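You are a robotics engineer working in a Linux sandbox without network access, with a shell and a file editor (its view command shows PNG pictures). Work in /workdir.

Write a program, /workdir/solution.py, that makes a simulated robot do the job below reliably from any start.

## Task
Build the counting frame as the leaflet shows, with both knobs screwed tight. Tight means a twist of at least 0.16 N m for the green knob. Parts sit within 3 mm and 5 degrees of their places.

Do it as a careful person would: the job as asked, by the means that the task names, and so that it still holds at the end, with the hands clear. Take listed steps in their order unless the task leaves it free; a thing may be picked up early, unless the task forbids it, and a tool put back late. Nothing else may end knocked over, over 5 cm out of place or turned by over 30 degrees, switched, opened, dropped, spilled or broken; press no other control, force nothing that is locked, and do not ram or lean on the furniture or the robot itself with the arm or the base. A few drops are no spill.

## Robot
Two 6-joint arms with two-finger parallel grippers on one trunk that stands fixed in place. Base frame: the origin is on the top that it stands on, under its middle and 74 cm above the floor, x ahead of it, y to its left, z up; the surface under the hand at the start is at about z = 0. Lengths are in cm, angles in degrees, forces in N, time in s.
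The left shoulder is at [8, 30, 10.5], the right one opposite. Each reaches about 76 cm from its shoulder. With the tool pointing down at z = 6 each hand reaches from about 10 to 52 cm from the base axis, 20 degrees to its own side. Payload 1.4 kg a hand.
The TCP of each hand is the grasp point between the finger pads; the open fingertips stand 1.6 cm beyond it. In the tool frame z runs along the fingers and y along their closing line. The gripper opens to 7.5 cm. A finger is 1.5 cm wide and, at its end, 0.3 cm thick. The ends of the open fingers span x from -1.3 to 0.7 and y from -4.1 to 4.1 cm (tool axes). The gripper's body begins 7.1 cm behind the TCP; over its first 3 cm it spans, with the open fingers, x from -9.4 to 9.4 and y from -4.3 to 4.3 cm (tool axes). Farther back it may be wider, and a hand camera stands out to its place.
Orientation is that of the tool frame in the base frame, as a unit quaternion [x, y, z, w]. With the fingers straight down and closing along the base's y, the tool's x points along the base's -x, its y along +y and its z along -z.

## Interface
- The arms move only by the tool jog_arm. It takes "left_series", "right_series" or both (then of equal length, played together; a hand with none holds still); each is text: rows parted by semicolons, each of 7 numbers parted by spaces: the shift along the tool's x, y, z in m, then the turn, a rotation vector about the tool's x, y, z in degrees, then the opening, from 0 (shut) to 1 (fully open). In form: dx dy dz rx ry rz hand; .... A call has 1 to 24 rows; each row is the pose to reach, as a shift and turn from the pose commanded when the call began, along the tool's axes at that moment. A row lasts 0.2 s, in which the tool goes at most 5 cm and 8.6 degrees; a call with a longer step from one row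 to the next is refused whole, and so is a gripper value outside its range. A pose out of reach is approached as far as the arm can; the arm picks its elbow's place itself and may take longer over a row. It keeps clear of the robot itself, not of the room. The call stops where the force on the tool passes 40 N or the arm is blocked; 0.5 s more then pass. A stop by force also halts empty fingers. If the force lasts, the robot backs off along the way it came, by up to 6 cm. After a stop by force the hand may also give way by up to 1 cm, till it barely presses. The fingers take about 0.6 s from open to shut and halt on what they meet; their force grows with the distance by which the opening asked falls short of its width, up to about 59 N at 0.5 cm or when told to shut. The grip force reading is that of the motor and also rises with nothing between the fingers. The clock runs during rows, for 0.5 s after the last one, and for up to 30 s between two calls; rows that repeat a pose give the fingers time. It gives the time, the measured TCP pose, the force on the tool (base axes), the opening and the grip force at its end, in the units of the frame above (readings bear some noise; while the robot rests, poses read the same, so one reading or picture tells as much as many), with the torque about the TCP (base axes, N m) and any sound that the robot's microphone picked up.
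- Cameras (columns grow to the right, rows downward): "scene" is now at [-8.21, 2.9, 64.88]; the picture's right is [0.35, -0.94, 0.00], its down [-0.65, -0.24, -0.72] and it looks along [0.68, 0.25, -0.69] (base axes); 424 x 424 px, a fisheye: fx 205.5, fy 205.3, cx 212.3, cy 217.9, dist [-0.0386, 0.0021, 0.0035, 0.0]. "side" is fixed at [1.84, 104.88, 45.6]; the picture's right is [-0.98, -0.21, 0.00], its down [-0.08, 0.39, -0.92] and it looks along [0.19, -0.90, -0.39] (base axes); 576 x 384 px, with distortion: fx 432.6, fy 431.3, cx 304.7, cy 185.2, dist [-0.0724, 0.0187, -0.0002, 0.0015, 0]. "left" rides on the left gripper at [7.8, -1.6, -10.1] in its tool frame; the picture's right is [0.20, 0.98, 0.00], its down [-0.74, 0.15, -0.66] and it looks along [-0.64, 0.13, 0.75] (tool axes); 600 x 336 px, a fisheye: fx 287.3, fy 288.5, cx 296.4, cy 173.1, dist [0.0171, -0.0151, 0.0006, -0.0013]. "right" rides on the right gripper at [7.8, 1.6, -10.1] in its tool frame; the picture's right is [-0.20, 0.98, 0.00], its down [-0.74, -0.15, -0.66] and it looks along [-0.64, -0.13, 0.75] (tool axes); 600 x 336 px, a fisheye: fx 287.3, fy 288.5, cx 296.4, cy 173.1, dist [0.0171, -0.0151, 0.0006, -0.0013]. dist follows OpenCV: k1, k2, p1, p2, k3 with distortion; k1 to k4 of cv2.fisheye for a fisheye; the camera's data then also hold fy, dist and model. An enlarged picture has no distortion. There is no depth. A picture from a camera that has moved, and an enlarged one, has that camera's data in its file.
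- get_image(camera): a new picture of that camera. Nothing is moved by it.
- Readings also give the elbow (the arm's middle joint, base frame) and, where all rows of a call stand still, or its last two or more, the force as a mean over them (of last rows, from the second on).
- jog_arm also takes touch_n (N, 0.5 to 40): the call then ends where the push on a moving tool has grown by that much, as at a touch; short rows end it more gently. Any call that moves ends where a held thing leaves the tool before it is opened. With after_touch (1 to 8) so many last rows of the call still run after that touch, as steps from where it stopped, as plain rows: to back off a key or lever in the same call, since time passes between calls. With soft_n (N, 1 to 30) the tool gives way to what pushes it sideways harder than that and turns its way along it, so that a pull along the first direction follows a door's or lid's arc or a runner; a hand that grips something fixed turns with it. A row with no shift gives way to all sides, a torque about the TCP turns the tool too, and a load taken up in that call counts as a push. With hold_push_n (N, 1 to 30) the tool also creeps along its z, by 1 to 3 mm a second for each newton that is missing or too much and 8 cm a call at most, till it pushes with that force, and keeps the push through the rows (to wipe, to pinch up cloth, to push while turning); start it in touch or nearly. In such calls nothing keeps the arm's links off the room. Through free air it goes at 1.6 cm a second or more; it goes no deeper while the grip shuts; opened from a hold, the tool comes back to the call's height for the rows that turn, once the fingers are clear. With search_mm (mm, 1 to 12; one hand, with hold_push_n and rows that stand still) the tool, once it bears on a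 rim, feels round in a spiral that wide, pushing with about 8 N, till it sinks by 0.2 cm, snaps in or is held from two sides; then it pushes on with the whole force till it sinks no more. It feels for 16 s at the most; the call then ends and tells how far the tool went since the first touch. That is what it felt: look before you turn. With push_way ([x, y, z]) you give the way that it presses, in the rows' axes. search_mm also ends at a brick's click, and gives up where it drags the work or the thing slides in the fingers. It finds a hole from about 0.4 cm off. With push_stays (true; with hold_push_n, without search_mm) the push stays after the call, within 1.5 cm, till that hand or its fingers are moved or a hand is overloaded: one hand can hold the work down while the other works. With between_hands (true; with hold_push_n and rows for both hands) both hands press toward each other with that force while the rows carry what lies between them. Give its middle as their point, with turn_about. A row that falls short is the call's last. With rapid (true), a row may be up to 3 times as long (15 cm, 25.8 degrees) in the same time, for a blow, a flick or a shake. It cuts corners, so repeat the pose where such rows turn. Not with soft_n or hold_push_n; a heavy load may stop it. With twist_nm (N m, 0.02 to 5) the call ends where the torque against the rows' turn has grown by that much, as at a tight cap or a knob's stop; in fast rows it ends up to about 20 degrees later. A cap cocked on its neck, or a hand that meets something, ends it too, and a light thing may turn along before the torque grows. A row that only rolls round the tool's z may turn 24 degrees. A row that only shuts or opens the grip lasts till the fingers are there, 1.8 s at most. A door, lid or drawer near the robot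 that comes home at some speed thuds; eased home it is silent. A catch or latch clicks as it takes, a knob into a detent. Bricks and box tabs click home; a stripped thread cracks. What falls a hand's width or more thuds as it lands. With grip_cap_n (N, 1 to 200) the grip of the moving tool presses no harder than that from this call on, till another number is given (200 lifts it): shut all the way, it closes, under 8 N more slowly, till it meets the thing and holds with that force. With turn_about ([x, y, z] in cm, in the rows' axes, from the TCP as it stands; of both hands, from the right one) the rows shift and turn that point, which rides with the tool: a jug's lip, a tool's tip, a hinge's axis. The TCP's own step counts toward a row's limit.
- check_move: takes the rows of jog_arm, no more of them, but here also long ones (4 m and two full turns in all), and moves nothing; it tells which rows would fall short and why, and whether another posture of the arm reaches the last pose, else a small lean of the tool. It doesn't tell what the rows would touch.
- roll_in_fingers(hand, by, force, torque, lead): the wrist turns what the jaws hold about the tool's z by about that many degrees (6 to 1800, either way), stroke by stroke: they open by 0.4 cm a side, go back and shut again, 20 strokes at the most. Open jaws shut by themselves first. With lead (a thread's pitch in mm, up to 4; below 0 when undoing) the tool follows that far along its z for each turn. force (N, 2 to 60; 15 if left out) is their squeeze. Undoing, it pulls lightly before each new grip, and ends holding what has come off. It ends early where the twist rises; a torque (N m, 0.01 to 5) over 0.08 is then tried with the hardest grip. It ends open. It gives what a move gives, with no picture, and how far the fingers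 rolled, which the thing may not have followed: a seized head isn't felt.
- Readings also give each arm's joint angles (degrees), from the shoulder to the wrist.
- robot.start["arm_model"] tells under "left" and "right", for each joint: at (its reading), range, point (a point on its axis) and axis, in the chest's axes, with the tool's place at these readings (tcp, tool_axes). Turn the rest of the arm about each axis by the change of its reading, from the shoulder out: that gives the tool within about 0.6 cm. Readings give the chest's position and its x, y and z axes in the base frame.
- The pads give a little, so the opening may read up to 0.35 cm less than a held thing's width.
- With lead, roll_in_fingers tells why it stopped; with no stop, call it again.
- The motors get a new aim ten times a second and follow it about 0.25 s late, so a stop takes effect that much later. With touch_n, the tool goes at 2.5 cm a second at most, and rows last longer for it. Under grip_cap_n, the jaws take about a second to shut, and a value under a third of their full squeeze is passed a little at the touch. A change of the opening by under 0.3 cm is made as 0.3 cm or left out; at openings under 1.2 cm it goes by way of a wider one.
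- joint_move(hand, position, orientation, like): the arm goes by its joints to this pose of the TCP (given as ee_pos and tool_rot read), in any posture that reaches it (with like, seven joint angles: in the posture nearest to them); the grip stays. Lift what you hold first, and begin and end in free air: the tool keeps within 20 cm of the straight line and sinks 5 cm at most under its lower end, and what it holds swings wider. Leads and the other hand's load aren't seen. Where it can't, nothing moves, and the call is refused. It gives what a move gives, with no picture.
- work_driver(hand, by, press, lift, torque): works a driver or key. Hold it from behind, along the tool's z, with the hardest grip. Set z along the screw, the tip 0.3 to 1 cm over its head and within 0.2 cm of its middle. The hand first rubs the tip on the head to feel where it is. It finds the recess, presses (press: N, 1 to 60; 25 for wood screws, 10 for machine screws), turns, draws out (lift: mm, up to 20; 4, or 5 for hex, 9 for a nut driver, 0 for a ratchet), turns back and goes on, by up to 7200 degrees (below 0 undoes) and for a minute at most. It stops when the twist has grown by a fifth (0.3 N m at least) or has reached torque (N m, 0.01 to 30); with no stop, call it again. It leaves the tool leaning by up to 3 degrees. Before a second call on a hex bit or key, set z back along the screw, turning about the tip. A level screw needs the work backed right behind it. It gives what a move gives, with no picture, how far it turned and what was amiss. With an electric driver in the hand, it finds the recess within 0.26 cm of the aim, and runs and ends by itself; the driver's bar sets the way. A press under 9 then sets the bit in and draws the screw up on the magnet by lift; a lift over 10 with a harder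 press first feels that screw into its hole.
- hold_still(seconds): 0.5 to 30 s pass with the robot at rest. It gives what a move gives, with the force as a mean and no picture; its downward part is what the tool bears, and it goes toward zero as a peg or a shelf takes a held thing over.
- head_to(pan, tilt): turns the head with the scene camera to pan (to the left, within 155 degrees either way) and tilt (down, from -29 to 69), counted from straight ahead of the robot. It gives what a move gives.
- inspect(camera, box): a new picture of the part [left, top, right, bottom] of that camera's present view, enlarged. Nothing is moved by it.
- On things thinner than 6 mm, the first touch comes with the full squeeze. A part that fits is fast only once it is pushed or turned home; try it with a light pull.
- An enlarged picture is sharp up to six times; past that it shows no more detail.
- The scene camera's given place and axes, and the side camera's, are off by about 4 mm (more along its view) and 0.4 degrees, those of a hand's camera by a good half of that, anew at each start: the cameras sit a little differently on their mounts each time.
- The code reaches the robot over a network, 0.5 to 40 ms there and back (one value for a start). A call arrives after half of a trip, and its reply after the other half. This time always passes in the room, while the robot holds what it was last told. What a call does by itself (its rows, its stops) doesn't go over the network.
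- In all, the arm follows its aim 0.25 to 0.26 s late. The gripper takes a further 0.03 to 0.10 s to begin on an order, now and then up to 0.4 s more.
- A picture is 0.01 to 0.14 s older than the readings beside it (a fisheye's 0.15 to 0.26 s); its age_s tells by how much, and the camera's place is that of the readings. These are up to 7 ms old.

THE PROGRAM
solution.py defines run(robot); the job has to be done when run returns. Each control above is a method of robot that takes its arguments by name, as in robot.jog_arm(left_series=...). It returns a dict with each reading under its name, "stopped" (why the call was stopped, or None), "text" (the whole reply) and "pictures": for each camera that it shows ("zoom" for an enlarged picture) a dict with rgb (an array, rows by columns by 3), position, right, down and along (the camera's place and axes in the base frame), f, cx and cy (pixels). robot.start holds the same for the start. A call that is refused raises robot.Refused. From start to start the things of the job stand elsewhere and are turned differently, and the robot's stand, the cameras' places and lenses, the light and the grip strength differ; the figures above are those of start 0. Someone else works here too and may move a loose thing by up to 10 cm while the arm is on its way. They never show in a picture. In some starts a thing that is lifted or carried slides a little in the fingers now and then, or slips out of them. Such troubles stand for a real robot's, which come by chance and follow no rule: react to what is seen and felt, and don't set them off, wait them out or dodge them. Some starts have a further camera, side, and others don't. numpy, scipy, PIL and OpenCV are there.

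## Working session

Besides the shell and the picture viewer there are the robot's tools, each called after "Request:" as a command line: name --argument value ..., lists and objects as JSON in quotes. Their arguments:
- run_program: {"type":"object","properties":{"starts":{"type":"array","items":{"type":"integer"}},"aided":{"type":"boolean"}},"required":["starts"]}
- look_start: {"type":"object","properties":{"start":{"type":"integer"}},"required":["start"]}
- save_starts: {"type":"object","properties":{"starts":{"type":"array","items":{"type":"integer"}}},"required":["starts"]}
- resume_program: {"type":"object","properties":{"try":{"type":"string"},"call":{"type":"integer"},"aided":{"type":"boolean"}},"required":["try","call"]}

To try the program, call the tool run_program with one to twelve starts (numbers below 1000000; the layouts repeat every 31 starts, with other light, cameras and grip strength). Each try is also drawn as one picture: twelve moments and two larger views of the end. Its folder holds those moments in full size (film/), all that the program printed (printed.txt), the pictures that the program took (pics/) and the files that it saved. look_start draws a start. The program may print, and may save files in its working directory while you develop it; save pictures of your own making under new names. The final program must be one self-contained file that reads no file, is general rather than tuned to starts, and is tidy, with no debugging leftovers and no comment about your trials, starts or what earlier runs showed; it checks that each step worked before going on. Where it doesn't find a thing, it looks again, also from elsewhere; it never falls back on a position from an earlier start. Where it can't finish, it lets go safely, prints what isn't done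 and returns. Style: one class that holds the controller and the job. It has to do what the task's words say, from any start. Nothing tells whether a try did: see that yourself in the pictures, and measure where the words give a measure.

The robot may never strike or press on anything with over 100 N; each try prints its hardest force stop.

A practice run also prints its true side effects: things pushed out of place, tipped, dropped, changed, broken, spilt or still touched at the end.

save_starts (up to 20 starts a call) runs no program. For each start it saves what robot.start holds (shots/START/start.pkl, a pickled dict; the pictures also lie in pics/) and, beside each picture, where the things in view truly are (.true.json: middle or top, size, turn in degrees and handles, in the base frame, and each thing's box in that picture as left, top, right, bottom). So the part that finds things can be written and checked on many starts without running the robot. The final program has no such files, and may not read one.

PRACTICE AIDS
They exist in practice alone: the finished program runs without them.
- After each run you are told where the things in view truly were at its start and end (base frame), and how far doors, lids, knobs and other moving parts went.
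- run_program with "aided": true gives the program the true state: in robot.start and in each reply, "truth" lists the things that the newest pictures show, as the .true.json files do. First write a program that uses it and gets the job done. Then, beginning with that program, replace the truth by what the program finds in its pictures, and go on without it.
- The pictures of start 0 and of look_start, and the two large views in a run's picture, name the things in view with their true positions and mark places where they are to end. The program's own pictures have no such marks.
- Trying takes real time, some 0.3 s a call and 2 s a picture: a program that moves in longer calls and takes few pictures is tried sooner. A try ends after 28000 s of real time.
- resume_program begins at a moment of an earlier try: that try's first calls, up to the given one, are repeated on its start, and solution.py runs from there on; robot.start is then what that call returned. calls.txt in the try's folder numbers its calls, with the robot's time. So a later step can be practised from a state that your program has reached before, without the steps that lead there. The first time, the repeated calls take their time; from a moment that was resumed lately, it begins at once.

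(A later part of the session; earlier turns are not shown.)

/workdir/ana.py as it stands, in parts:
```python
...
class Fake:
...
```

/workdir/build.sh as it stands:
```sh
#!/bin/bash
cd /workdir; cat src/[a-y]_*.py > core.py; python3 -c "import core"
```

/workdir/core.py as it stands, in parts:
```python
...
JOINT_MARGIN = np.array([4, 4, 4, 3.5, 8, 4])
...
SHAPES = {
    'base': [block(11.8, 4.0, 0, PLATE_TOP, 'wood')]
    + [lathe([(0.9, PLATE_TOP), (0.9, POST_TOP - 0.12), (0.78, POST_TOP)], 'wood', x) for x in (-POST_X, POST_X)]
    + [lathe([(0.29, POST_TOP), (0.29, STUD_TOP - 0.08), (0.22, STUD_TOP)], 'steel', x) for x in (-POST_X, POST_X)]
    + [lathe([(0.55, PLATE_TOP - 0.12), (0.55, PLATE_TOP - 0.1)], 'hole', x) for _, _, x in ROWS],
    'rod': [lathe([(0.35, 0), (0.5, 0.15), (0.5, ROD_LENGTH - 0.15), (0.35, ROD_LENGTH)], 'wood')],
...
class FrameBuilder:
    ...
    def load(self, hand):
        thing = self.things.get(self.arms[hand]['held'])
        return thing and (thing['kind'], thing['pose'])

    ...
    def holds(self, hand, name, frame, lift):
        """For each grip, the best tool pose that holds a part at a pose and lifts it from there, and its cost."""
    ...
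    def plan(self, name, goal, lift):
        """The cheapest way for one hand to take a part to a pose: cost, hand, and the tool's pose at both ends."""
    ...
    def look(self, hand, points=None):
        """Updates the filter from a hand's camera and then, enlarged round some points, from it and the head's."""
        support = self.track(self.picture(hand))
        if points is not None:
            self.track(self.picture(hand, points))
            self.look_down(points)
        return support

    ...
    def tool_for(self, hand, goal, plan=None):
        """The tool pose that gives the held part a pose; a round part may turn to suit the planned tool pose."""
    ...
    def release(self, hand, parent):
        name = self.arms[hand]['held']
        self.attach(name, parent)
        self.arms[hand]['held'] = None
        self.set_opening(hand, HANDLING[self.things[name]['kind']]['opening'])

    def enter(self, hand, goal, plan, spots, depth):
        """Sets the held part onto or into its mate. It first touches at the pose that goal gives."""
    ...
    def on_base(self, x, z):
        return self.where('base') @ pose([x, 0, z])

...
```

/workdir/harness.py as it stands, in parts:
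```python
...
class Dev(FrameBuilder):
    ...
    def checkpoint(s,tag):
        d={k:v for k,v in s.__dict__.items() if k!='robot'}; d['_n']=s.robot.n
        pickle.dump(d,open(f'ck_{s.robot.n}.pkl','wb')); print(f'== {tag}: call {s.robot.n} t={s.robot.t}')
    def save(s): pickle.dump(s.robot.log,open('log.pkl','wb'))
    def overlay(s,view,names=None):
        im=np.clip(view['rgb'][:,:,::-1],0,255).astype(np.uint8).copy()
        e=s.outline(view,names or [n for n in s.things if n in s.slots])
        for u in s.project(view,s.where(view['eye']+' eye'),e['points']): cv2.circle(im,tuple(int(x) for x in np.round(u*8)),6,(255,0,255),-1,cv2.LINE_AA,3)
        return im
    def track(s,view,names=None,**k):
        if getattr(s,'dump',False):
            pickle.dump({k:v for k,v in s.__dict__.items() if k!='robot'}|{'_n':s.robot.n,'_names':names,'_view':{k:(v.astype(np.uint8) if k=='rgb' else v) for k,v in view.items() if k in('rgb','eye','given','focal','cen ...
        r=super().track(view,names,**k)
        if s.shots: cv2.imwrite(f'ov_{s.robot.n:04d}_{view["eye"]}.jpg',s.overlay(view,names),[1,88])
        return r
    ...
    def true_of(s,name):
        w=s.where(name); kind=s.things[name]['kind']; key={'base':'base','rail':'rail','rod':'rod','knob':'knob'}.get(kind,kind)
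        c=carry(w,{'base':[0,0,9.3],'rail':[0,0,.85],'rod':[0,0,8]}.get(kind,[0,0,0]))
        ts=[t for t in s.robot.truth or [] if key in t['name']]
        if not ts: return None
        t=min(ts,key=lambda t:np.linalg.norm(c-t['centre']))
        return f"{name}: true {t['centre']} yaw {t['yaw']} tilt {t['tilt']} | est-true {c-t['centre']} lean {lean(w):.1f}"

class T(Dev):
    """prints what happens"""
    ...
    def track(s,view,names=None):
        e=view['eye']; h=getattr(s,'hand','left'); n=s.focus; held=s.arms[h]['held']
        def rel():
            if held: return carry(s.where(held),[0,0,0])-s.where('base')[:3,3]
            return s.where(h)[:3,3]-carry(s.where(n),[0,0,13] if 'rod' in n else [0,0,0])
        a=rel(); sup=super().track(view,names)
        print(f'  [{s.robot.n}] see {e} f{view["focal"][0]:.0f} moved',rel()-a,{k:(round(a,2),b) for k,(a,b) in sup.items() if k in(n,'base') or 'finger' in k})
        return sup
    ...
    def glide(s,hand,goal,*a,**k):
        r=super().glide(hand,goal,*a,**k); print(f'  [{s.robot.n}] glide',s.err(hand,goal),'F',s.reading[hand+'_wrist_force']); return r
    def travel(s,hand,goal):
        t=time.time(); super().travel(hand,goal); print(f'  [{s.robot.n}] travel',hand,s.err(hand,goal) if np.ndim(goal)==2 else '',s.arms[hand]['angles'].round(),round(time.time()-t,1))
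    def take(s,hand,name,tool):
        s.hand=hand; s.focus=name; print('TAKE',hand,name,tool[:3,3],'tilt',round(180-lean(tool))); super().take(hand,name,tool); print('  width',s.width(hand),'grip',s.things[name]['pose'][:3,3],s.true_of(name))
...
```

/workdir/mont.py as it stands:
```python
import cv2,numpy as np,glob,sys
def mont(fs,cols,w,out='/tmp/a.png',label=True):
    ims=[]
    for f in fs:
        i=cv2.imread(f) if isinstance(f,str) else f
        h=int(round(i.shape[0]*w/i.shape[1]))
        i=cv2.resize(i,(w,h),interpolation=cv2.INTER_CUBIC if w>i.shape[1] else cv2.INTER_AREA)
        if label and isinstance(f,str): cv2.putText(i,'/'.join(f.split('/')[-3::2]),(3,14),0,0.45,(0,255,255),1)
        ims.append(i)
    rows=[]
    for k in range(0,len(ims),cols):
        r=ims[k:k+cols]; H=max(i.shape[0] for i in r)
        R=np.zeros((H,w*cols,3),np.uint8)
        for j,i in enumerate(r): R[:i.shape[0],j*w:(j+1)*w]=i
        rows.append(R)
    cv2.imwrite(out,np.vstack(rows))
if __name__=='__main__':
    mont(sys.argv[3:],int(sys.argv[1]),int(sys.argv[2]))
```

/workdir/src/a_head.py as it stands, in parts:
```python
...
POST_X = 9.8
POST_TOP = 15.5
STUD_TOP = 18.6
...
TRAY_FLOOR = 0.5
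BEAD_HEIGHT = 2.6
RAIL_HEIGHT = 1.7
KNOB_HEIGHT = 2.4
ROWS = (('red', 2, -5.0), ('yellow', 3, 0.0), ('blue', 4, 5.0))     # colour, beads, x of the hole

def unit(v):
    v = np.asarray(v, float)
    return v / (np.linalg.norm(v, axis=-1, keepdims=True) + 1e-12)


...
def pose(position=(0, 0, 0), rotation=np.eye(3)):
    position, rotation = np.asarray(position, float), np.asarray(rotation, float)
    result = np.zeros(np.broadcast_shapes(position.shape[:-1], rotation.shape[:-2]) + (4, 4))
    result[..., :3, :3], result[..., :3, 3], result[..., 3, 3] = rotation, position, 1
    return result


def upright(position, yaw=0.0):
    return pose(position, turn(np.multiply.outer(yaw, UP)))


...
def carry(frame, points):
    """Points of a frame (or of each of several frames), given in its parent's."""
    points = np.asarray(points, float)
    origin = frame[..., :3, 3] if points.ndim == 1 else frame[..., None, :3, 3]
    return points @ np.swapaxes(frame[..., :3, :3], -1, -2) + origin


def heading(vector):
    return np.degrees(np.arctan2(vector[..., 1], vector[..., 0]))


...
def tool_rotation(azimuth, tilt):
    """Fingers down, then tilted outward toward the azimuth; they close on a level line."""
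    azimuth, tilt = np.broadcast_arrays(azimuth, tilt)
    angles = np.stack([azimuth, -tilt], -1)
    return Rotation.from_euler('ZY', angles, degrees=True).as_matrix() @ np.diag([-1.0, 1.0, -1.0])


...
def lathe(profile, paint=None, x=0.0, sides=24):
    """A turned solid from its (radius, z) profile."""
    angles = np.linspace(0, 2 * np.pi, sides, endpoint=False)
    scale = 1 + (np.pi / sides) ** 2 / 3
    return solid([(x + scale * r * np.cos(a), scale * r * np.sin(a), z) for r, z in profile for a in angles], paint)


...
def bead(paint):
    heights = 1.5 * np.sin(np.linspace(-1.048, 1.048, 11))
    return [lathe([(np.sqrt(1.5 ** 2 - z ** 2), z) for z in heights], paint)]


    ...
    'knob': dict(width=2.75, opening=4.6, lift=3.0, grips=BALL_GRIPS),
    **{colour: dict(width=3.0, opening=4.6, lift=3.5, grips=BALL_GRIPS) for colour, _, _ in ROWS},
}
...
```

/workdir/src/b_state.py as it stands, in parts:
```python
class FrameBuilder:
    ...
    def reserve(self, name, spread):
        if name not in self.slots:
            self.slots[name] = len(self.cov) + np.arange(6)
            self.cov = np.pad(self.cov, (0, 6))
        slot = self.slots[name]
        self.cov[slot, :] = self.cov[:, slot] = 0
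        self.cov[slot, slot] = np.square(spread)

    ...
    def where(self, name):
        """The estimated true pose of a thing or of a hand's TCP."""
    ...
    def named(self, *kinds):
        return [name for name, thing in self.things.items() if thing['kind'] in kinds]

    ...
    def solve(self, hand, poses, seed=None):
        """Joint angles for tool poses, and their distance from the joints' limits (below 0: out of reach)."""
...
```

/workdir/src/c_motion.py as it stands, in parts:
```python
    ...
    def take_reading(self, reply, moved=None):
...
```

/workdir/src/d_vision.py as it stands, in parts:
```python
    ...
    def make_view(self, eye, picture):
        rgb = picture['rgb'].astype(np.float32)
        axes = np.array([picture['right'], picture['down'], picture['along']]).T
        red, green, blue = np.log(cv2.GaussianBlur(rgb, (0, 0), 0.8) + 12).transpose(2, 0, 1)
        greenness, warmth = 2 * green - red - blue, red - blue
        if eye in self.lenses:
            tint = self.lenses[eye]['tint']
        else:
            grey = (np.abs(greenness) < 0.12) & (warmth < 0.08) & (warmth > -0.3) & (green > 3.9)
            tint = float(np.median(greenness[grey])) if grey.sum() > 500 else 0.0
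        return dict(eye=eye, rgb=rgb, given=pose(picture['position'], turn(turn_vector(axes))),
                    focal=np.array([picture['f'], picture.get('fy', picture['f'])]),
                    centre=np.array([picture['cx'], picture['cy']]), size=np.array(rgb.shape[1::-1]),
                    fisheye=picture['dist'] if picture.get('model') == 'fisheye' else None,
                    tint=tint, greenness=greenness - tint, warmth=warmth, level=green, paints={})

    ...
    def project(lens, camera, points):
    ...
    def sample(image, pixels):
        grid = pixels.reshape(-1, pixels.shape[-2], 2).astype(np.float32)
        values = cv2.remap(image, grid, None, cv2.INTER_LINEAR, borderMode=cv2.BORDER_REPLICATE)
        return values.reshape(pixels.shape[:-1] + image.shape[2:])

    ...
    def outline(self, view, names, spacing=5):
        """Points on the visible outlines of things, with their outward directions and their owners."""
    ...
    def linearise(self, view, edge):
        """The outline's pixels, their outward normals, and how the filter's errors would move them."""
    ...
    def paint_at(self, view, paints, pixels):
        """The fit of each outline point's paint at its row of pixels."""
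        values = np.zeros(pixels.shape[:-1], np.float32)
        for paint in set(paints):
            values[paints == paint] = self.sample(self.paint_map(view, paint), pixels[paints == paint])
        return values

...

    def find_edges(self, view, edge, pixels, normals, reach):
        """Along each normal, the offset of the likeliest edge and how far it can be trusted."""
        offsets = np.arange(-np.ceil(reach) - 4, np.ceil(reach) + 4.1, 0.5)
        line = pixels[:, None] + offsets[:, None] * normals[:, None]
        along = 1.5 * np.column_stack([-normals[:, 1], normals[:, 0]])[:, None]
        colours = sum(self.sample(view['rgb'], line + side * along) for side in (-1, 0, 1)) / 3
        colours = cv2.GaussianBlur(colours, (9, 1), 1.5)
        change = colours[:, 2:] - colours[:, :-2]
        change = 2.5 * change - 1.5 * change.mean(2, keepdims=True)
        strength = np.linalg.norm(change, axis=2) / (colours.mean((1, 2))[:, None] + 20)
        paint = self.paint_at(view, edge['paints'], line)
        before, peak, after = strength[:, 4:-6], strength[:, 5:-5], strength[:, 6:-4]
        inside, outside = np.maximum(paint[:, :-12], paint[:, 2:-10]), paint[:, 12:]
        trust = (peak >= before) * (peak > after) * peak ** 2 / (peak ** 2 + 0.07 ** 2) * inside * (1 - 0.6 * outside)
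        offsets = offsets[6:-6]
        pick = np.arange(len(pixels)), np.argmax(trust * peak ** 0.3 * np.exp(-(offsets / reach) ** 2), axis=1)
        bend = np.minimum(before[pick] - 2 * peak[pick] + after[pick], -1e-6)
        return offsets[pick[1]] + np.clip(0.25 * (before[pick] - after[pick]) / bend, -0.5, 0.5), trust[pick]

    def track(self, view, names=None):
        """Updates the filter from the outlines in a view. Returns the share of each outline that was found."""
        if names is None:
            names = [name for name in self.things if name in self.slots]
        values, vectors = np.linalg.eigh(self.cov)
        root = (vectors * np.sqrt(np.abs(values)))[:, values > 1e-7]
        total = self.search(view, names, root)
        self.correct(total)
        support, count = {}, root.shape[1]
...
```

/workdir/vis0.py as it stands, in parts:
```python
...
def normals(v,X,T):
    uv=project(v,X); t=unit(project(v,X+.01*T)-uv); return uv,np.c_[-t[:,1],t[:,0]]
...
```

View /tmp/a.png

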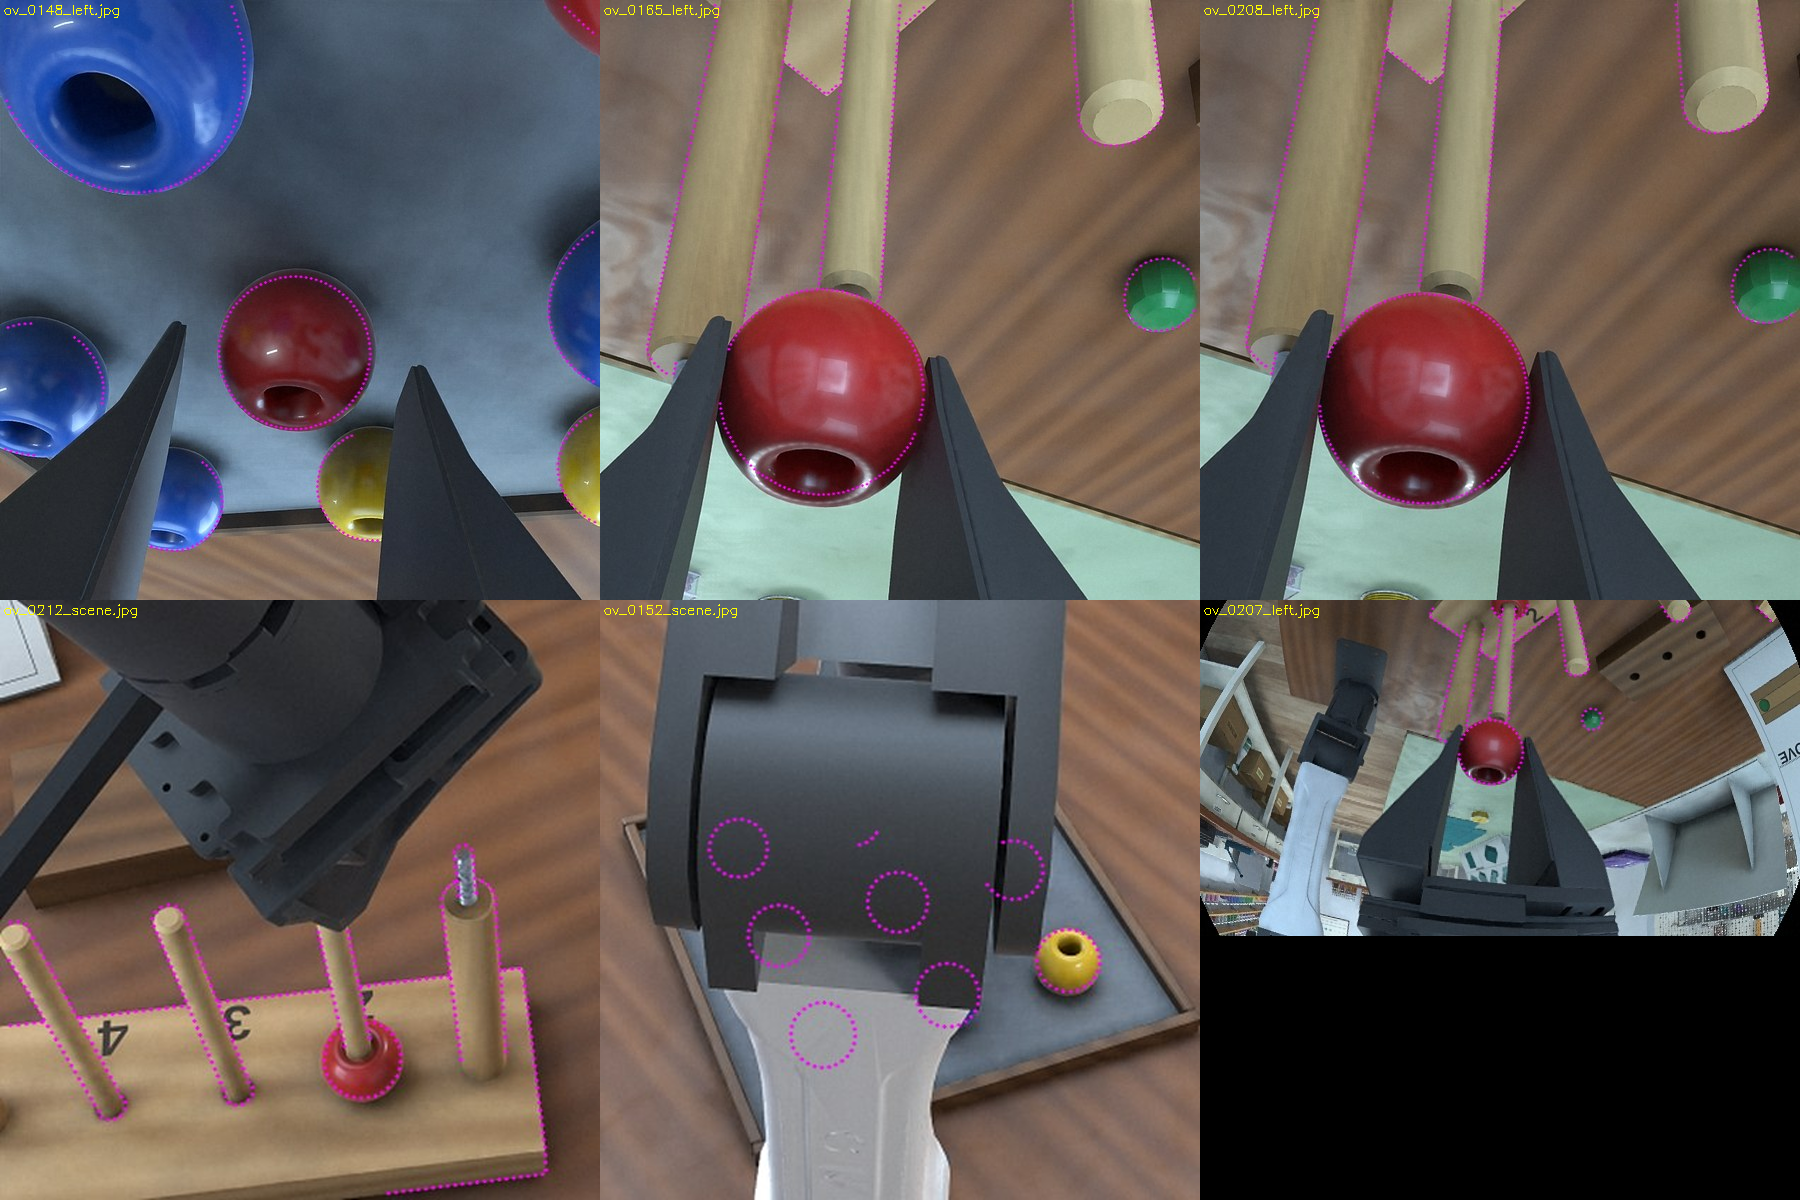

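```bash
cd /workdir; ls runs/015_start0/pics | sed -n 1,200p | tr '\n' ' ' | cut -c1-1500; cat runs/015_start0/calls.txt | sed -n 140,160p | cut -c1-150
```

```text
000_left.json 000_left.png 000_right.json 000_right.png 000_scene.json 000_scene.png 000_side.json 000_side.png 001_left.json 001_left.png 002_left.json 002_left.png 003_right.json 003_right.png 004_right.json 004_right.png 009_left.json 009_left.png 015_left.json 015_left.png 016_zoom.json 016_zoom.png 019_scene.json 019_scene.png 020_zoom.json 020_zoom.png 023_left.json 023_left.png 024_zoom.json 024_zoom.png 025_zoom.json 025_zoom.png 030_left.json 030_left.png 033_left.json 033_left.png 036_left.json 036_left.png 037_zoom.json 037_zoom.png 041_scene.json 041_scene.png 042_zoom.json 042_zoom.png 050_left.json 050_left.png 051_zoom.json 051_zoom.png 052_zoom.json 052_zoom.png 057_left.json 057_left.png 058_zoom.json 058_zoom.png 059_zoom.json 059_zoom.png 063_left.json 063_left.png 064_zoom.json 064_zoom.png 065_zoom.json 065_zoom.png 071_left.json 071_left.png 074_left.json 074_left.png 079_left.json 079_left.png 080_zoom.json 080_zoom.png 083_scene.json 083_scene.png 084_zoom.json 084_zoom.png 086_left.json 086_left.png 087_zoom.json 087_zoom.png 088_zoom.json 088_zoom.png 094_left.json 094_left.png 097_left.json 097_left.png 100_left.json 100_left.png 101_zoom.json 101_zoom.png 105_scene.json 105_scene.png 106_zoom.json 106_zoom.png 111_left.json 111_left.png 112_zoom.json 112_zoom.png 113_zoom.json 113_zoom.png 119_left.json 119_left.png 126_right.json 126_right.png 129_right.json 129_right.png 130_zoom.json 130_zoom.png 134_scene.json 134_scene.png 135_zoom.json 135_zo
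140 184.2 s jog_arm
141 187.7 s jog_arm
142 191.4 s jog_arm
143 191.4 s get_image
144 193.6 s jog_arm
145 196.7 s jog_arm
146 199.8 s jog_arm
147 199.8 s get_image
148 199.9 s inspect
149 201.7 s head_to
150 202.7 s hold_still
151 202.7 s get_image
152 202.7 s inspect
153 204.2 s jog_arm
154 205.1 s jog_arm
155 207.0 s jog_arm
156 207.0 s get_image
157 212.5 s jog_arm
158 216.1 s jog_arm
159 216.1 s get_image
160 217.5 s jog_arm
```

```bash
cd /workdir; cat > t18.py <<'EOF'
from harness import *
from ana import Fake
from mont import mont
import glob
def loadpic(f):
    p=json.load(open(f[:-4]+'.json')); p['rgb']=cv2.imread(f)[:,:,::-1].copy(); return p
run='runs/015_start0'; log=pickle.load(open(run+'/log.pkl','rb'))
fs=[f for f in sorted(glob.glob(run+'/pics/*.png')) if '/000_' not in f]
calls=[l[0] for l in log if l[1] in('get_image','inspect')]; F=dict(zip(calls,fs))
def at(ck,n):
    b=Dev(Fake(pickle.load(open('shots/0/start.pkl','rb'))),resume=f'{run}/ck_{ck}.pkl'); b.shots=False
    b.take_reading([l[3] for l in log if l[0]<n and 't' in l[3]][-1]); return b
def bead(paint,R):
    a=np.arcsin(1.3/R); hs=R*np.sin(np.linspace(-a,a,11))
    return [lathe([(np.sqrt(R**2-z**2),z) for z in hs],paint)]
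if __name__=='__main__':
  for R in (1.5,1.55,1.58,1.6,1.63):
    for c in('red','yellow','blue'): core.SHAPES[c]=bead(c,R)
    for n in (148,190):
        b=at(139 if n<183 else 183,n); b.reserve(('left','play'),[.5]*6)
        v=b.make_view('left',loadpic(F[n-1])); b.track(v); v=b.make_view('left',loadpic(F[n])); sup=b.track(v)
        names=b.named('red','yellow','blue'); e=b.outline(v,names); px,nr,fl=b.linearise(v,e); off,tr=b.find_edges(v,e,px,nr,10)
        size=v['focal'][0]/np.linalg.norm(e['points']-b.where('left eye')[:3,3],axis=1)
        print(R,n,{k:(round(float(np.median((off/size)[e['names']==k])),3),round(sup[k][0],2),sup[k][1]) for k in sorted(set(map(str,e['names'])))})
        if R==1.6: cv2.imwrite(f'/tmp/o{n}.png',b.overlay(v))
  mont(2,900,['/tmp/o148.png','/tmp/o190.png']) if 0 else os.system('python3 mont.py 2 900 /tmp/o148.png /tmp/o190.png')
EOF
python3 t18.py
```

```text
1.5 148 {'blue 1': (0.014, 0.48, 33), 'blue 2': (0.036, 0.37, 68), 'blue 3': (0.029, 0.75, 29), 'blue 4': (0.156, 0.23, 26), 'red 1': (0.03, 0.17, 93), 'red 2': (0.005, 0.03, 9), 'yellow 1': (0.0, 0.35, 25), 'yellow 3': (0.012, 0.51, 30)}
1.5 190 {'blue 1': (0.076, 0.41, 53), 'red 2': (-0.013, 0.17, 122), 'yellow 1': (0.042, 0.02, 11)}
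1.55 148 {'blue 1': (0.011, 0.51, 34), 'blue 2': (0.032, 0.6, 69), 'blue 3': (0.015, 0.83, 28), 'blue 4': (0.057, 0.46, 25), 'red 1': (0.012, 0.22, 96), 'red 2': (0.091, 0.03, 10), 'yellow 1': (-0.001, 0.41, 25), 'yellow 3': (0.002, 0.51, 31)}
1.55 190 {'blue 1': (0.034, 0.47, 52), 'red 2': (-0.061, 0.16, 125), 'yellow 1': (-0.005, 0.02, 11)}
1.58 148 {'blue 1': (-0.004, 0.58, 34), 'blue 2': (0.021, 0.71, 69), 'blue 3': (0.006, 0.83, 28), 'blue 4': (0.029, 0.66, 23), 'red 1': (-0.009, 0.28, 97), 'red 2': (0.053, 0.1, 11), 'yellow 1': (-0.014, 0.42, 25), 'yellow 3': (-0.003, 0.52, 31)}
1.58 190 {'blue 1': (0.014, 0.48, 52), 'red 2': (-0.077, 0.16, 127), 'yellow 1': (-0.007, 0.07, 10)}
1.6 148 {'blue 1': (-0.012, 0.57, 35), 'blue 2': (0.01, 0.73, 69), 'blue 3': (0.001, 0.8, 28), 'blue 4': (0.017, 0.61, 22), 'red 1': (-0.022, 0.28, 98), 'red 2': (0.036, 0.18, 11), 'yellow 1': (-0.03, 0.42, 24), 'yellow 3': (-0.005, 0.5, 32)}
1.6 190 {'blue 1': (0.009, 0.5, 51), 'red 2': (-0.09, 0.12, 128), 'yellow 1': (-0.01, 0.04, 11)}
1.63 148 {'blue 1': (-0.034, 0.52, 36), 'blue 2': (-0.007, 0.72, 69), 'blue 3': (-0.004, 0.8, 28), 'blue 4': (-0.009, 0.62, 20), 'red 1': (-0.042, 0.29, 97), 'red 2': (0.005, 0.28, 11), 'yellow 1': (-0.043, 0.41, 24), 'yellow 3': (-0.017, 0.5, 32)}
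1.63 190 {'blue 1': (-0.009, 0.5, 51), 'red 2': (-0.128, 0.08, 128), 'yellow 1': (-0.04, 0.13, 10)}
```

View /tmp/a.png

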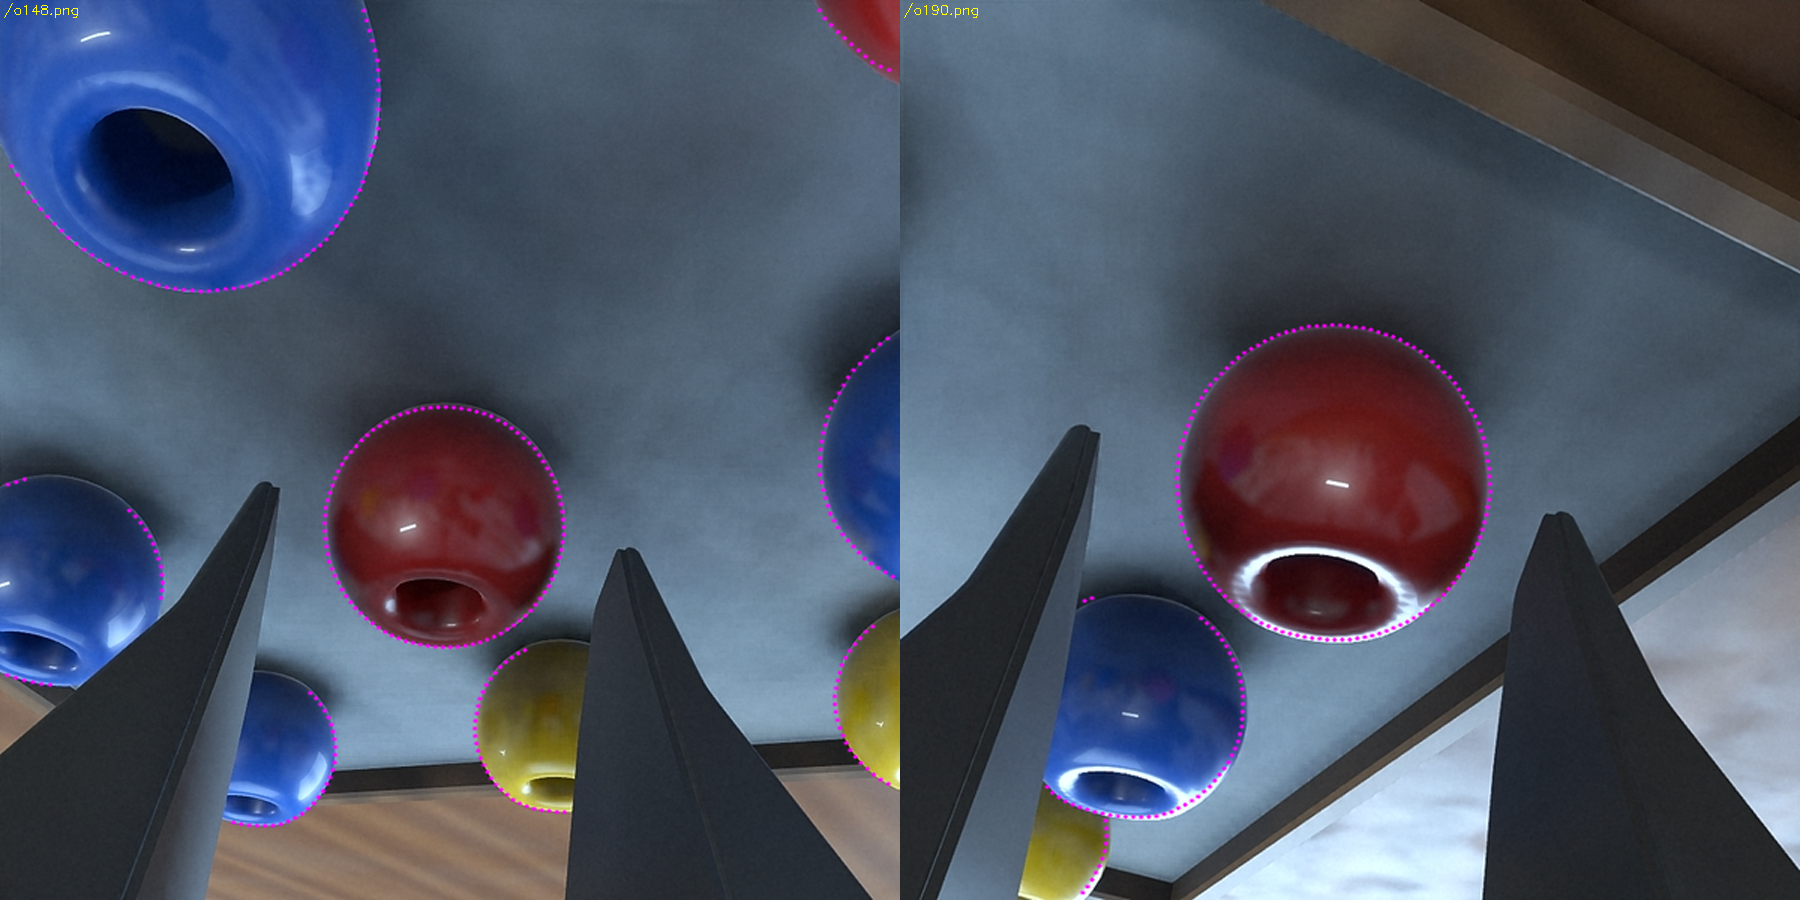

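```bash
cd /workdir; python3 - <<'EOF'
def sub(f,a,b,c=1):
    s=open(f).read(); assert a in s,(f,a); open(f,'w').write(s.replace(a,b) if c==0 else s.replace(a,b,c))
s=open('src/d_vision.py').read()
a=s.index("    def find_edges"); b=s.index("    def track(")
s=s[:a]+'''    def find_edges(self, view, edge, pixels, normals, reach, size):
        """Along each normal, the offset of the likeliest edge and how far it can be trusted."""
        offsets = np.arange(-np.ceil(reach) - 1, np.ceil(reach) + 1.1, 0.5)

        def line(shift):
            return pixels[:, None] + (offsets + shift)[..., None] * normals[:, None]

        along = 1.5 * np.column_stack([-normals[:, 1], normals[:, 0]])[:, None]
        sharp, soft = (sum(self.sample(image, line(0.5) + side * along) - self.sample(image, line(-0.5) + side * along)
                           for side in (-1, 0, 1)) / 3 for image in (view['sharp'], view['soft']))
        change = sharp - soft
        change = 2.5 * change - 1.5 * change.mean(2, keepdims=True)
        strength = 1.35 * np.linalg.norm(change, axis=2) / (self.sample(view['soft'], line(0)).mean((1, 2))[:, None] + 20)
        strength *= np.sum(sharp * (sharp - soft), axis=2) > 0
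        # Lacquer mirrors the room at its rim and shows its colour only farther in.
        rim = np.where(np.isin(edge['paints'], LACQUERS), 0.2 * size, 0)[:, None]
        inside = np.max([self.paint_at(view, edge['paints'], line(-depth)) for depth in (2, 2 + rim / 2, 3 + rim)], axis=0)
        paint = (inside * (1 - 0.6 * self.paint_at(view, edge['paints'], line(3))))[:, 1:-1]
        before, peak, after = strength[:, :-2], strength[:, 1:-1], strength[:, 2:]
        trust = (peak >= before) * (peak > after) * peak ** 2 / (peak ** 2 + 0.07 ** 2) * paint
        offsets = offsets[1:-1]
        pick = np.arange(len(pixels)), np.argmax(trust * peak ** 0.3 * np.exp(-(offsets / reach) ** 2), axis=1)
        bend = np.minimum(before[pick] - 2 * peak[pick] + after[pick], -1e-6)
        return offsets[pick[1]] + np.clip(0.25 * (before[pick] - after[pick]) / bend, -0.5, 0.5), trust[pick]

'''+s[b:]
s=s.replace("pixels, normals, reach)\n            offsets +=","pixels, normals, reach, size)\n            offsets +=")
s=s.replace("return dict(eye=eye, rgb=rgb, given","return dict(eye=eye, rgb=rgb, sharp=cv2.GaussianBlur(rgb, (0, 0), 0.7), soft=cv2.GaussianBlur(rgb, (0, 0), 3.5),\n                    given")
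open('src/d_vision.py','w').write(s)
sub('src/a_head.py',"""    heights = 1.5 * np.sin(np.linspace(-1.048, 1.048, 11))
    return [lathe([(np.sqrt(1.5 ** 2 - z ** 2), z) for z in heights], paint)]""","""    angles = np.linspace(-1, 1, 13) * np.arcsin(BEAD_HEIGHT / 2 / BEAD_RADIUS)
    return [lathe(BEAD_RADIUS * np.column_stack([np.cos(angles), np.sin(angles)]), paint)]""")
sub('src/a_head.py',"BEAD_HEIGHT = 2.6\n","BEAD_HEIGHT = 2.6\nBEAD_RADIUS = 1.6\n")
sub('src/a_head.py',"\n\n\ndef unit","\nLACQUERS = ('red', 'yellow', 'blue', 'green')\n\n\ndef unit")
sub('t18.py',"b.find_edges(v,e,px,nr,10)\n        size=v['focal'][0]/np.linalg.norm(e['points']-b.where('left eye')[:3,3],axis=1)","b.find_edges(v,e,px,nr,10,size:=v['focal'][0]/np.linalg.norm(e['points']-b.where('left eye')[:3,3],axis=1))")
sub('t18.py',"(1.5,1.55,1.58,1.6,1.63)","(1.58,1.6,1.62)")
sub('t18.py',"(148,190)","(148,190,165,208)")
EOF
./build.sh; python3 t18.py
```

```text
1.58 148 {'blue 1': (-0.008, 0.62, 34), 'blue 2': (0.023, 0.7, 69), 'blue 3': (0.006, 0.81, 28), 'blue 4': (0.064, 0.68, 24), 'red 1': (0.014, 0.72, 97), 'red 2': (0.051, 0.26, 11), 'yellow 1': (0.0, 0.83, 25), 'yellow 3': (-0.001, 0.69, 31)}
1.58 190 {'blue 1': (0.035, 0.51, 52), 'red 2': (-0.022, 0.69, 128), 'yellow 1': (0.029, 0.54, 10)}Traceback (most recent call last):
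  File "/workdir/t18.py", line 22, in <module>
    names=b.named('red','yellow','blue'); e=b.outline(v,names); px,nr,fl=b.linearise(v,e); off,tr=b.find_edges(v,e,px,nr,10,size:=v['focal'][0]/np.linalg.norm(e['points']-b.where('left eye')[:3,3],axis=1))
                                                                                                  ~~~~~~~~~~~~^^^^^^^^^^^^^^^^^^^^^^^^^^^^^^^^^^^^^^^^^^^^^^^^^^^^^^^^^^^^^^^^^^^^^^^^^^^^^^^^^^^^^^^^^^^^^^^
  File "/workdir/core.py", line 693, in find_edges
    sharp, soft = (sum(self.sample(image, line(0.5) + side * along) - self.sample(image, line(-0.5) + side * along)
    ^^^^^^^^^^^
  File "/workdir/core.py", line 693, in <genexpr>
    sharp, soft = (sum(self.sample(image, line(0.5) + side * along) - self.sample(image, line(-0.5) + side * along)
                   ~~~^^^^^^^^^^^^^^^^^^^^^^^^^^^^^^^^^^^^^^^^^^^^^^^^^^^^^^^^^^^^^^^^^^^^^^^^^^^^^^^^^^^^^^^^^^^^^
                       for side in (-1, 0, 1)) / 3 for image in (view['sharp'], view['soft']))
                       ^^^^^^^^^^^^^^^^^^^^^^^
  File "/workdir/core.py", line 693, in <genexpr>
    sharp, soft = (sum(self.sample(image, line(0.5) + side * along) - self.sample(image, line(-0.5) + side * along)
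                       ~~~~~~~~~~~^^^^^^^^^^^^^^^^^^^^^^^^^^^^^^^^^
  File "/workdir/core.py", line 548, in sample
    values = cv2.remap(image, grid, None, cv2.INTER_LINEAR, borderMode=cv2.BORDER_REPLICATE)
cv2.error: OpenCV(4.12.0) /io/opencv/modules/imgproc/src/imgwarp.cpp:1703: error: (-215:Assertion failed) !_map1.empty() in function 'remap'
```

```bash
cd /workdir; cat > t19.py <<'EOF'
from harness import *
from ana import Fake
b=Dev(Fake(pickle.load(open('shots/0/start.pkl','rb'))))
a=b.arms['left']; a['low']=a['low']-JOINT_MARGIN; a['high']=a['high']+JOINT_MARGIN
print('min tilt; rows z, cols radius from J1 axis'); rs=np.arange(12,62,4); print('   ',rs)
for z in (17,18,19,20,21):
    row=[]
    for r in rs:
        ts=np.arange(-5,50.); q,m=b.solve('left',pose([6+r,30,z],tool_rotation(0,ts)))
        row.append(int(ts[np.argmax(m>0)]) if (m>0).any() else -99)
    print(z,np.array(row))
for st in range(31):
    tr=json.load(open(f'shots/{st}/pics/000_scene.true.json'))['things']
    al={}
    for f in os.listdir(f'shots/{st}/pics'):
        if f.endswith('.true.json'):
            for t in json.load(open(f'shots/{st}/pics/'+f))['things']: al[(t['name'],tuple(t['centre']))]=t
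    B=[t for t in al.values() if 'base' in t['name']][0]; F=upright(B['centre'],B['yaw'])
    def rad(p): return [int(np.hypot(p[0]-6,p[1]-s)) for s in(30,-30)]
    print(st,B['centre'][:2],B['yaw'],'posts',[rad(carry(F,[x,0,0])) for x in(-9.8,9.8)],'rail',[(t['centre'][:2],t['yaw'],rad(t['centre'])) for t in al.values() if 'rail' in t['name']],'knobs',[rad(t['centre']) for t in al.values() if 'knob' in t['name']])
EOF
python3 t19.py
```

```text
min tilt; rows z, cols radius from J1 axis
    [12 16 20 24 28 32 36 40 44 48 52 56 60]
17 [ 5  0 -2 -2  0  2  6 10 15 21 29 37 45]
18 [10  3  1  1  2  4  8 12 17 23 31 39 46]
19 [13  7  4  3  4  6  9 13 18 25 32 40 48]
20 [17 10  7  6  7  9 11 15 20 26 34 41 49]
21 [ 20  13  10   9   9  11  13  17  22  28  35  43 -99]
0 [20.0, -1.2] 74.0 posts [[42, 22], [27, 41]] rail [([37.8, 20.9], -75.0, [33, 60])] knobs [[13, 51], [56, 33]]
1 [17.5, 23.6] -86.0 posts [[11, 64], [20, 45]] rail [([28.5, 23.9], 89.0, [23, 58])] knobs [[61, 49], [36, 50]]
2 [29.1, 1.7] -72.0 posts [[27, 45], [45, 34]] rail [([42.1, 4.3], -98.0, [44, 49])] knobs [[53, 33], [68, 24]]
3 [29.0, -3.1] -96.0 posts [[33, 43], [48, 27]] rail [([41.5, -2.8], -88.0, [48, 44])] knobs [[44, 16], [76, 39]]
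4 [22.4, 23.7] -68.0 posts [[13, 64], [25, 48]] rail [([37.2, 24.8], -89.0, [31, 63])] knobs [[53, 48], [26, 38]]
5 [14.8, -9.9] -68.0 posts [[31, 29], [50, 16]] rail [([38.1, -10.5], 82.0, [51, 37])] knobs [[82, 34], [72, 16]]
6 [22.1, 16.9] 15.0 posts [[16, 44], [27, 55]] rail [([42.0, 18.7], 76.0, [37, 60])] knobs [[41, 22], [31, 33]]
7 [27.3, -3.6] -90.0 posts [[31, 42], [48, 27]] rail [([40.1, -2.9], 111.0, [47, 43])] knobs [[56, 11], [33, 29]]
8 [22.0, -0.9] 77.0 posts [[42, 23], [28, 42]] rail [([40.6, 2.2], -118.0, [44, 47])] knobs [[50, 11], [60, 39]]
9 [21.9, -2.6] 138.0 posts [[45, 31], [27, 35]] rail [([41.8, -8.6], 102.0, [52, 41])] knobs [[59, 20], [64, 20]]
10 [20.1, -5.6] 62.0 posts [[45, 18], [32, 37]] rail [([41.7, -10.0], 59.0, [53, 40])] knobs [[59, 8], [56, 14]]
11 [25.7, 4.6] -100.0 posts [[26, 49], [39, 30]] rail [([38.4, 1.5], -81.0, [43, 45])] knobs [[31, 31], [44, 22]]
12 [20.5, 13.1] -43.0 posts [[12, 50], [32, 42]] rail [([40.3, 15.0], -82.0, [37, 56])] knobs [[34, 30], [44, 20]]
13 [15.1, -8.0] -146.0 posts [[36, 32], [43, 16]] rail [([39.6, -12.4], 71.0, [54, 37])] knobs [[67, 10], [76, 37]]
14 [21.8, 18.7] -178.0 posts [[27, 55], [13, 48]] rail [([41.3, 11.9], 73.0, [39, 54])] knobs [[25, 35], [32, 46]]
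15 [21.0, -6.1] 179.0 posts [[43, 34], [36, 24]] rail [([33.6, 10.5], -172.0, [33, 49])] knobs [[46, 42], [62, 26]]
16 [28.1, -16.9] -3.0 posts [[47, 18], [57, 34]] rail [([40.8, -36.7], -97.0, [75, 35])] knobs [[83, 46], [56, 10]]
17 [10.0, -13.4] 180.0 posts [[45, 21], [43, 17]] rail [([28.2, -5.2], -83.0, [41, 33])] knobs [[40, 50], [58, 12]]
18 [23.1, 3.3] 11.0 posts [[29, 32], [36, 44]] rail [([42.2, 4.8], 93.0, [44, 50])] knobs [[24, 61], [23, 52]]
19 [28.5, -3.9] -79.0 posts [[31, 41], [49, 29]] rail [([38.2, -7.3], -90.0, [49, 39])] knobs [[55, 43], [42, 22]]
20 [24.1, -9.0] -92.0 posts [[34, 35], [51, 20]] rail [([37.9, -11.0], 62.0, [51, 37])] knobs [[63, 25], [59, 16]]
21 [24.5, 8.9] 153.0 posts [[37, 43], [19, 44]] rail [([41.7, 14.2], 81.0, [39, 56])] knobs [[40, 20], [55, 47]]
22 [30.2, 13.4] 175.0 posts [[38, 54], [21, 46]] rail [([15.1, -7.2], -103.0, [38, 24])] knobs [[55, 29], [37, 43]]
23 [20.8, 8.1] 169.0 posts [[34, 43], [20, 40]] rail [([39.7, -6.9], -93.0, [49, 40])] knobs [[37, 24], [73, 27]]Traceback (most recent call last):
  File "/workdir/t19.py", line 13, in <module>
    tr=json.load(open(f'shots/{st}/pics/000_scene.true.json'))['things']
                 ~~~~^^^^^^^^^^^^^^^^^^^^^^^^^^^^^^^^^^^^^^^^
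FileNotFoundError: [Errno 2] No such file or directory: 'shots/24/pics/000_scene.true.json'
```

```bash
cd /workdir; python3 - <<'EOF'
def sub(f,a,b,c=1):
    s=open(f).read(); assert a in s,(f,a); open(f,'w').write(s.replace(a,b) if c==0 else s.replace(a,b,c))
sub('src/a_head.py',"dict(width=3.0, opening=4.6, lift=3.5","dict(width=3.1, opening=4.8, lift=3.5")
EOF
./build.sh; cat > solution.py <<'EOF'
import sys; sys.path.insert(0,'/workdir')
from harness import *
def show(d,hand,tag):
    cam=np.array([1.84,104.88,45.6]); p=np.array([14,68,33.]); v=unit(cam-p)
    name=d.arms[hand]['held']; G=d.things[name]['pose']
    tilt=np.degrees(np.arccos(-G[2,2]))
    d.travel(hand,pose(p,tool_rotation(heading(v),min(125,108+tilt))))
    pic=d.robot.get_image(camera='side')['pictures']['side']; cv2.imwrite(tag+'_side.png',pic['rgb'][:,:,::-1])
    lens=d.make_view('side',pic); u=d.project(lens,lens['given'],d.where(name)[:3,3])
    h=150 if tag=='rail' else 50
    z=d.robot.inspect(camera='side',box=[int(u[0]-h),int(max(0,u[1]-h)),int(u[0]+h),int(min(383,u[1]+h))])['pictures']['zoom']; cv2.imwrite(tag+'_zoom.png',z['rgb'][:,:,::-1])
def run(robot):
    d=T(robot,resume='/workdir/runs/015_start0/ck_139.pkl'); t=time.time()
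    try:
        name='rail'; _,hand,take,put=d.plan(name,d.on_base(0,POST_TOP),4); print(_,hand)
        d.take(hand,name,take); d.checkpoint('rail held')
        if hand=='left': show(d,hand,'rail')
        d.enter(hand,lambda: d.on_base(0,STUD_TOP),put,[[-POST_X,0,0],[POST_X,0,0]],0.8)
        d.checkpoint('entered'); d.look(hand); print(d.true_of('rail'))
        d.glide(hand,d.tool_for(hand,d.on_base(0,POST_TOP),put),0.3); d.look(hand); print(d.true_of('rail'))
        d.release(hand,'base')
        d.glide(hand,d.where(hand)@pose([0,0,-3])); d.look(hand); print(d.true_of('rail')); d.checkpoint('rail on')
        name='knob 1'; takes,costs=d.holds('left',name,d.where(name),3); print(costs)
        d.take('left',name,takes[costs.argmin()]); d.checkpoint('knob held'); show(d,'left','knob')
    finally:
        d.save(); print('time',time.time()-t)
EOF
```

```text
(no output)
```

Request:
resume_program --try "015_start0" --call 139 --aided true

```text
start 0: the program crashed; ended at 214 s after 19 calls; force stops 0; side effects: cf rail is still touched; picture: runs/016_start0/film.png
truly, at the start (base frame, cm): counting frame base middle [20.0, -1.2, 9.3], turned 74.0 degrees; wooden rod middle [36.1, 1.7, 8.5], turned -99.0 degrees; wooden rod middle [35.4, -2.8, 8.5], turned -99.0 degrees; wooden rod middle [34.8, -7.2, 8.5], turned -99.0 degrees; red wooden bead middle [24.2, 50.7, 1.8], turned -105.0 degrees; red wooden bead middle [16.4, 46.1, 1.8], turned -105.0 degrees; yellow wooden bead middle [19.7, 58.5, 1.8], turned -105.0 degrees; yellow wooden bead middle [28.8, 42.9, 1.8], turned -105.0 degrees; yellow wooden bead middle [25.9, 56.9, 1.8], turned -105.0 degrees; blue wooden bead middle [18.1, 52.3, 1.8], turned -105.0 degrees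; blue wooden bead middle [22.6, 44.5, 1.8], turned -105.0 degrees; blue wooden bead middle [32.1, 55.2, 1.8], turned -105.0 degrees; blue wooden bead middle [30.4, 49.0, 1.8], turned -105.0 degrees; top rail middle [37.8, 20.9, 0.9], turned -75.0 degrees; green knob middle [16.0, 20.3, 1.2], turned 100.0 degrees; green knob middle [37.0, -17.0, 1.2], turned 162.0 degrees
truly, at the end (base frame, cm): counting frame base middle [20.0, -1.2, 9.3], turned 74.0 degrees; wooden rod middle [18.6, -6.0, 8.7], turned -130.0 degrees; wooden rod middle [20.0, -1.2, 8.7], turned -115.0 degrees; wooden rod middle [21.4, 3.6, 8.7], turned -70.0 degrees; red wooden bead middle [24.2, 50.7, 1.8], turned -105.0 degrees; red wooden bead middle [16.4, 46.1, 1.8], turned -105.0 degrees; yellow wooden bead middle [19.7, 58.5, 1.8], turned -105.0 degrees; yellow wooden bead middle [28.8, 42.9, 1.8], turned -105.0 degrees; yellow wooden bead middle [25.9, 56.9, 1.8], turned -105.0 degrees; blue wooden bead middle [18.1, 52.3, 1.8], turned -105.0 degrees; blue wooden bead middle [22.6, 44.5, 1.8], turned -105.0 degrees; blue wooden bead middle [32.1, 55.2, 1.8], turned -105.0 degrees; blue wooden bead middle [30.4, 49.0, 1.8], turned -105.0 degrees; top rail middle [37.5, 21.0, 3.5], turned -75.0 degrees; green knob middle [16.0, 20.3, 1.2], turned 100.0 degrees; green knob middle [37.0, -17.0, 1.2], turned 162.0 degrees
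1.8562584527421446 left
TAKE left rail [37.53 21.57  1.99] tilt 27
  [141] travel right  [-106.  -15.   78.   74.   91.   -0.] 3.1
  [143] travel left [0.17 0.16 0.17] rot [-0.31 -0.49 -0.03] [  7.   3. 116.  47.  67. -70.] 3.0
  [144] see left f287 moved [0.18 0.12 0.05] {'rail': (0.73, 74), 'base': (0.56, 132)}
  [148] settle x3 0.17 -> 0.05 [ 0.02  2.06 -0.04 -0.06 -0.09 -0.04]
  [149] see left f287 moved [ 0.06  0.02 -0.02] {'rail': (0.61, 85), 'base': (0.62, 130)}
  [150] see left f917 moved [-0.   -0.09  0.03] {'rail': (0.63, 218)}
  [154] see scene f1194 moved [-0.    0.02 -0.  ] {'rail': (0.69, 136), 'base': (0.72, 60)}
  poised rail: true [37.8, 20.9, 0.9] yaw -75.0 tilt 0 | est-true [-0.11  0.05 -0.05] lean 0.0 |  est-true [-0.04  0.01 -0.  ] lean 0.0
  [155] nod short 0.11 [ 0.07  1.89  0.02  0.03 -0.12 -0.04] F [-3.3, 1.3, 0.2]
  [157] glide [-0.22  0.02 -0.24] rot [0.29 0.96 0.02] F [0.1, 0.1, -3.9]
  [158] see left f287 moved [ 0.13 -0.   -0.12] {'rail': (0.79, 71), 'base': (0.59, 142)}
  width 3.13 grip [ 0.38 -0.01  2.19] rail: true [37.5, 21.0, 3.5] yaw -75.0 tilt 1 | est-true [ 0.04 -0.05  0.03] lean 1.0
== rail held: call 158 t=214.3
time 19.747587203979492
Traceback (most recent call last):
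  File "solution.py", line 17, in run
    if hand=='left': show(d,hand,'rail')
                     ~~~~^^^^^^^^^^^^^^^
  File "solution.py", line 7, in show
    d.travel(hand,pose(p,tool_rotation(heading(v),min(125,108+tilt))))
    ~~~~~~~~^^^^^^^^^^^^^^^^^^^^^^^^^^^^^^^^^^^^^^^^^^^^^^^^^^^^^^^^^^
  File "/workdir/harness.py", line 86, in travel
    t=time.time(); super().travel(hand,goal); print(f'  [{s.robot.n}] travel',hand,s.err(hand,goal) if np.ndim(goal)==2 else '',s.arms[hand]['angles'].round(),round(time.time()-t,1))
                   ~~~~~~~~~~~~~~^^^^^^^^^^^
  File "/workdir/core.py", line 878, in travel
    raise Trouble(f'the {hand} hand cannot reach {goal[:3, 3].round(1)}')
core.Trouble: the left hand cannot reach [14. 68. 33.]
```

```bash
cd /workdir; python3 - <<'EOF'
s=open('solution.py').read()
s=s.replace("    d.travel(hand,pose(p,tool_rotation(heading(v),min(125,108+tilt))))\n","""    for p in ([12,70,42],[12,75,40],[12,65,45],[10,75,35]):
        p=np.array(p,float); Tl=pose(p,tool_rotation(heading(cam-p),125))
        if d.solve(hand,Tl)[1][0]>0: break
    d.travel(hand,Tl)
""")
open('solution.py','w').write(s)
from harness import *
from ana import Fake
b=Dev(Fake(pickle.load(open('shots/0/start.pkl','rb'))))
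for p in ([12,70,42],[12,75,40],[12,65,45],[10,75,35]): print(b.solve('left',pose(p,tool_rotation(100,125))))
EOF
```

```text
(array([[-69.92, -15.15, 129.32, -63.15, 114.24, -18.37]]), array([21.35]))
(array([[-73.16,  -3.36, 124.05, -68.82, 111.7 , -16.18]]), array([15.68]))
(array([[-65.24, -26.6 , 129.96, -53.81, 117.84, -21.7 ]]), array([30.69]))
(array([[-76.83,  -0.04, 133.  , -80.26, 108.8 , -13.79]]), array([4.24]))
```

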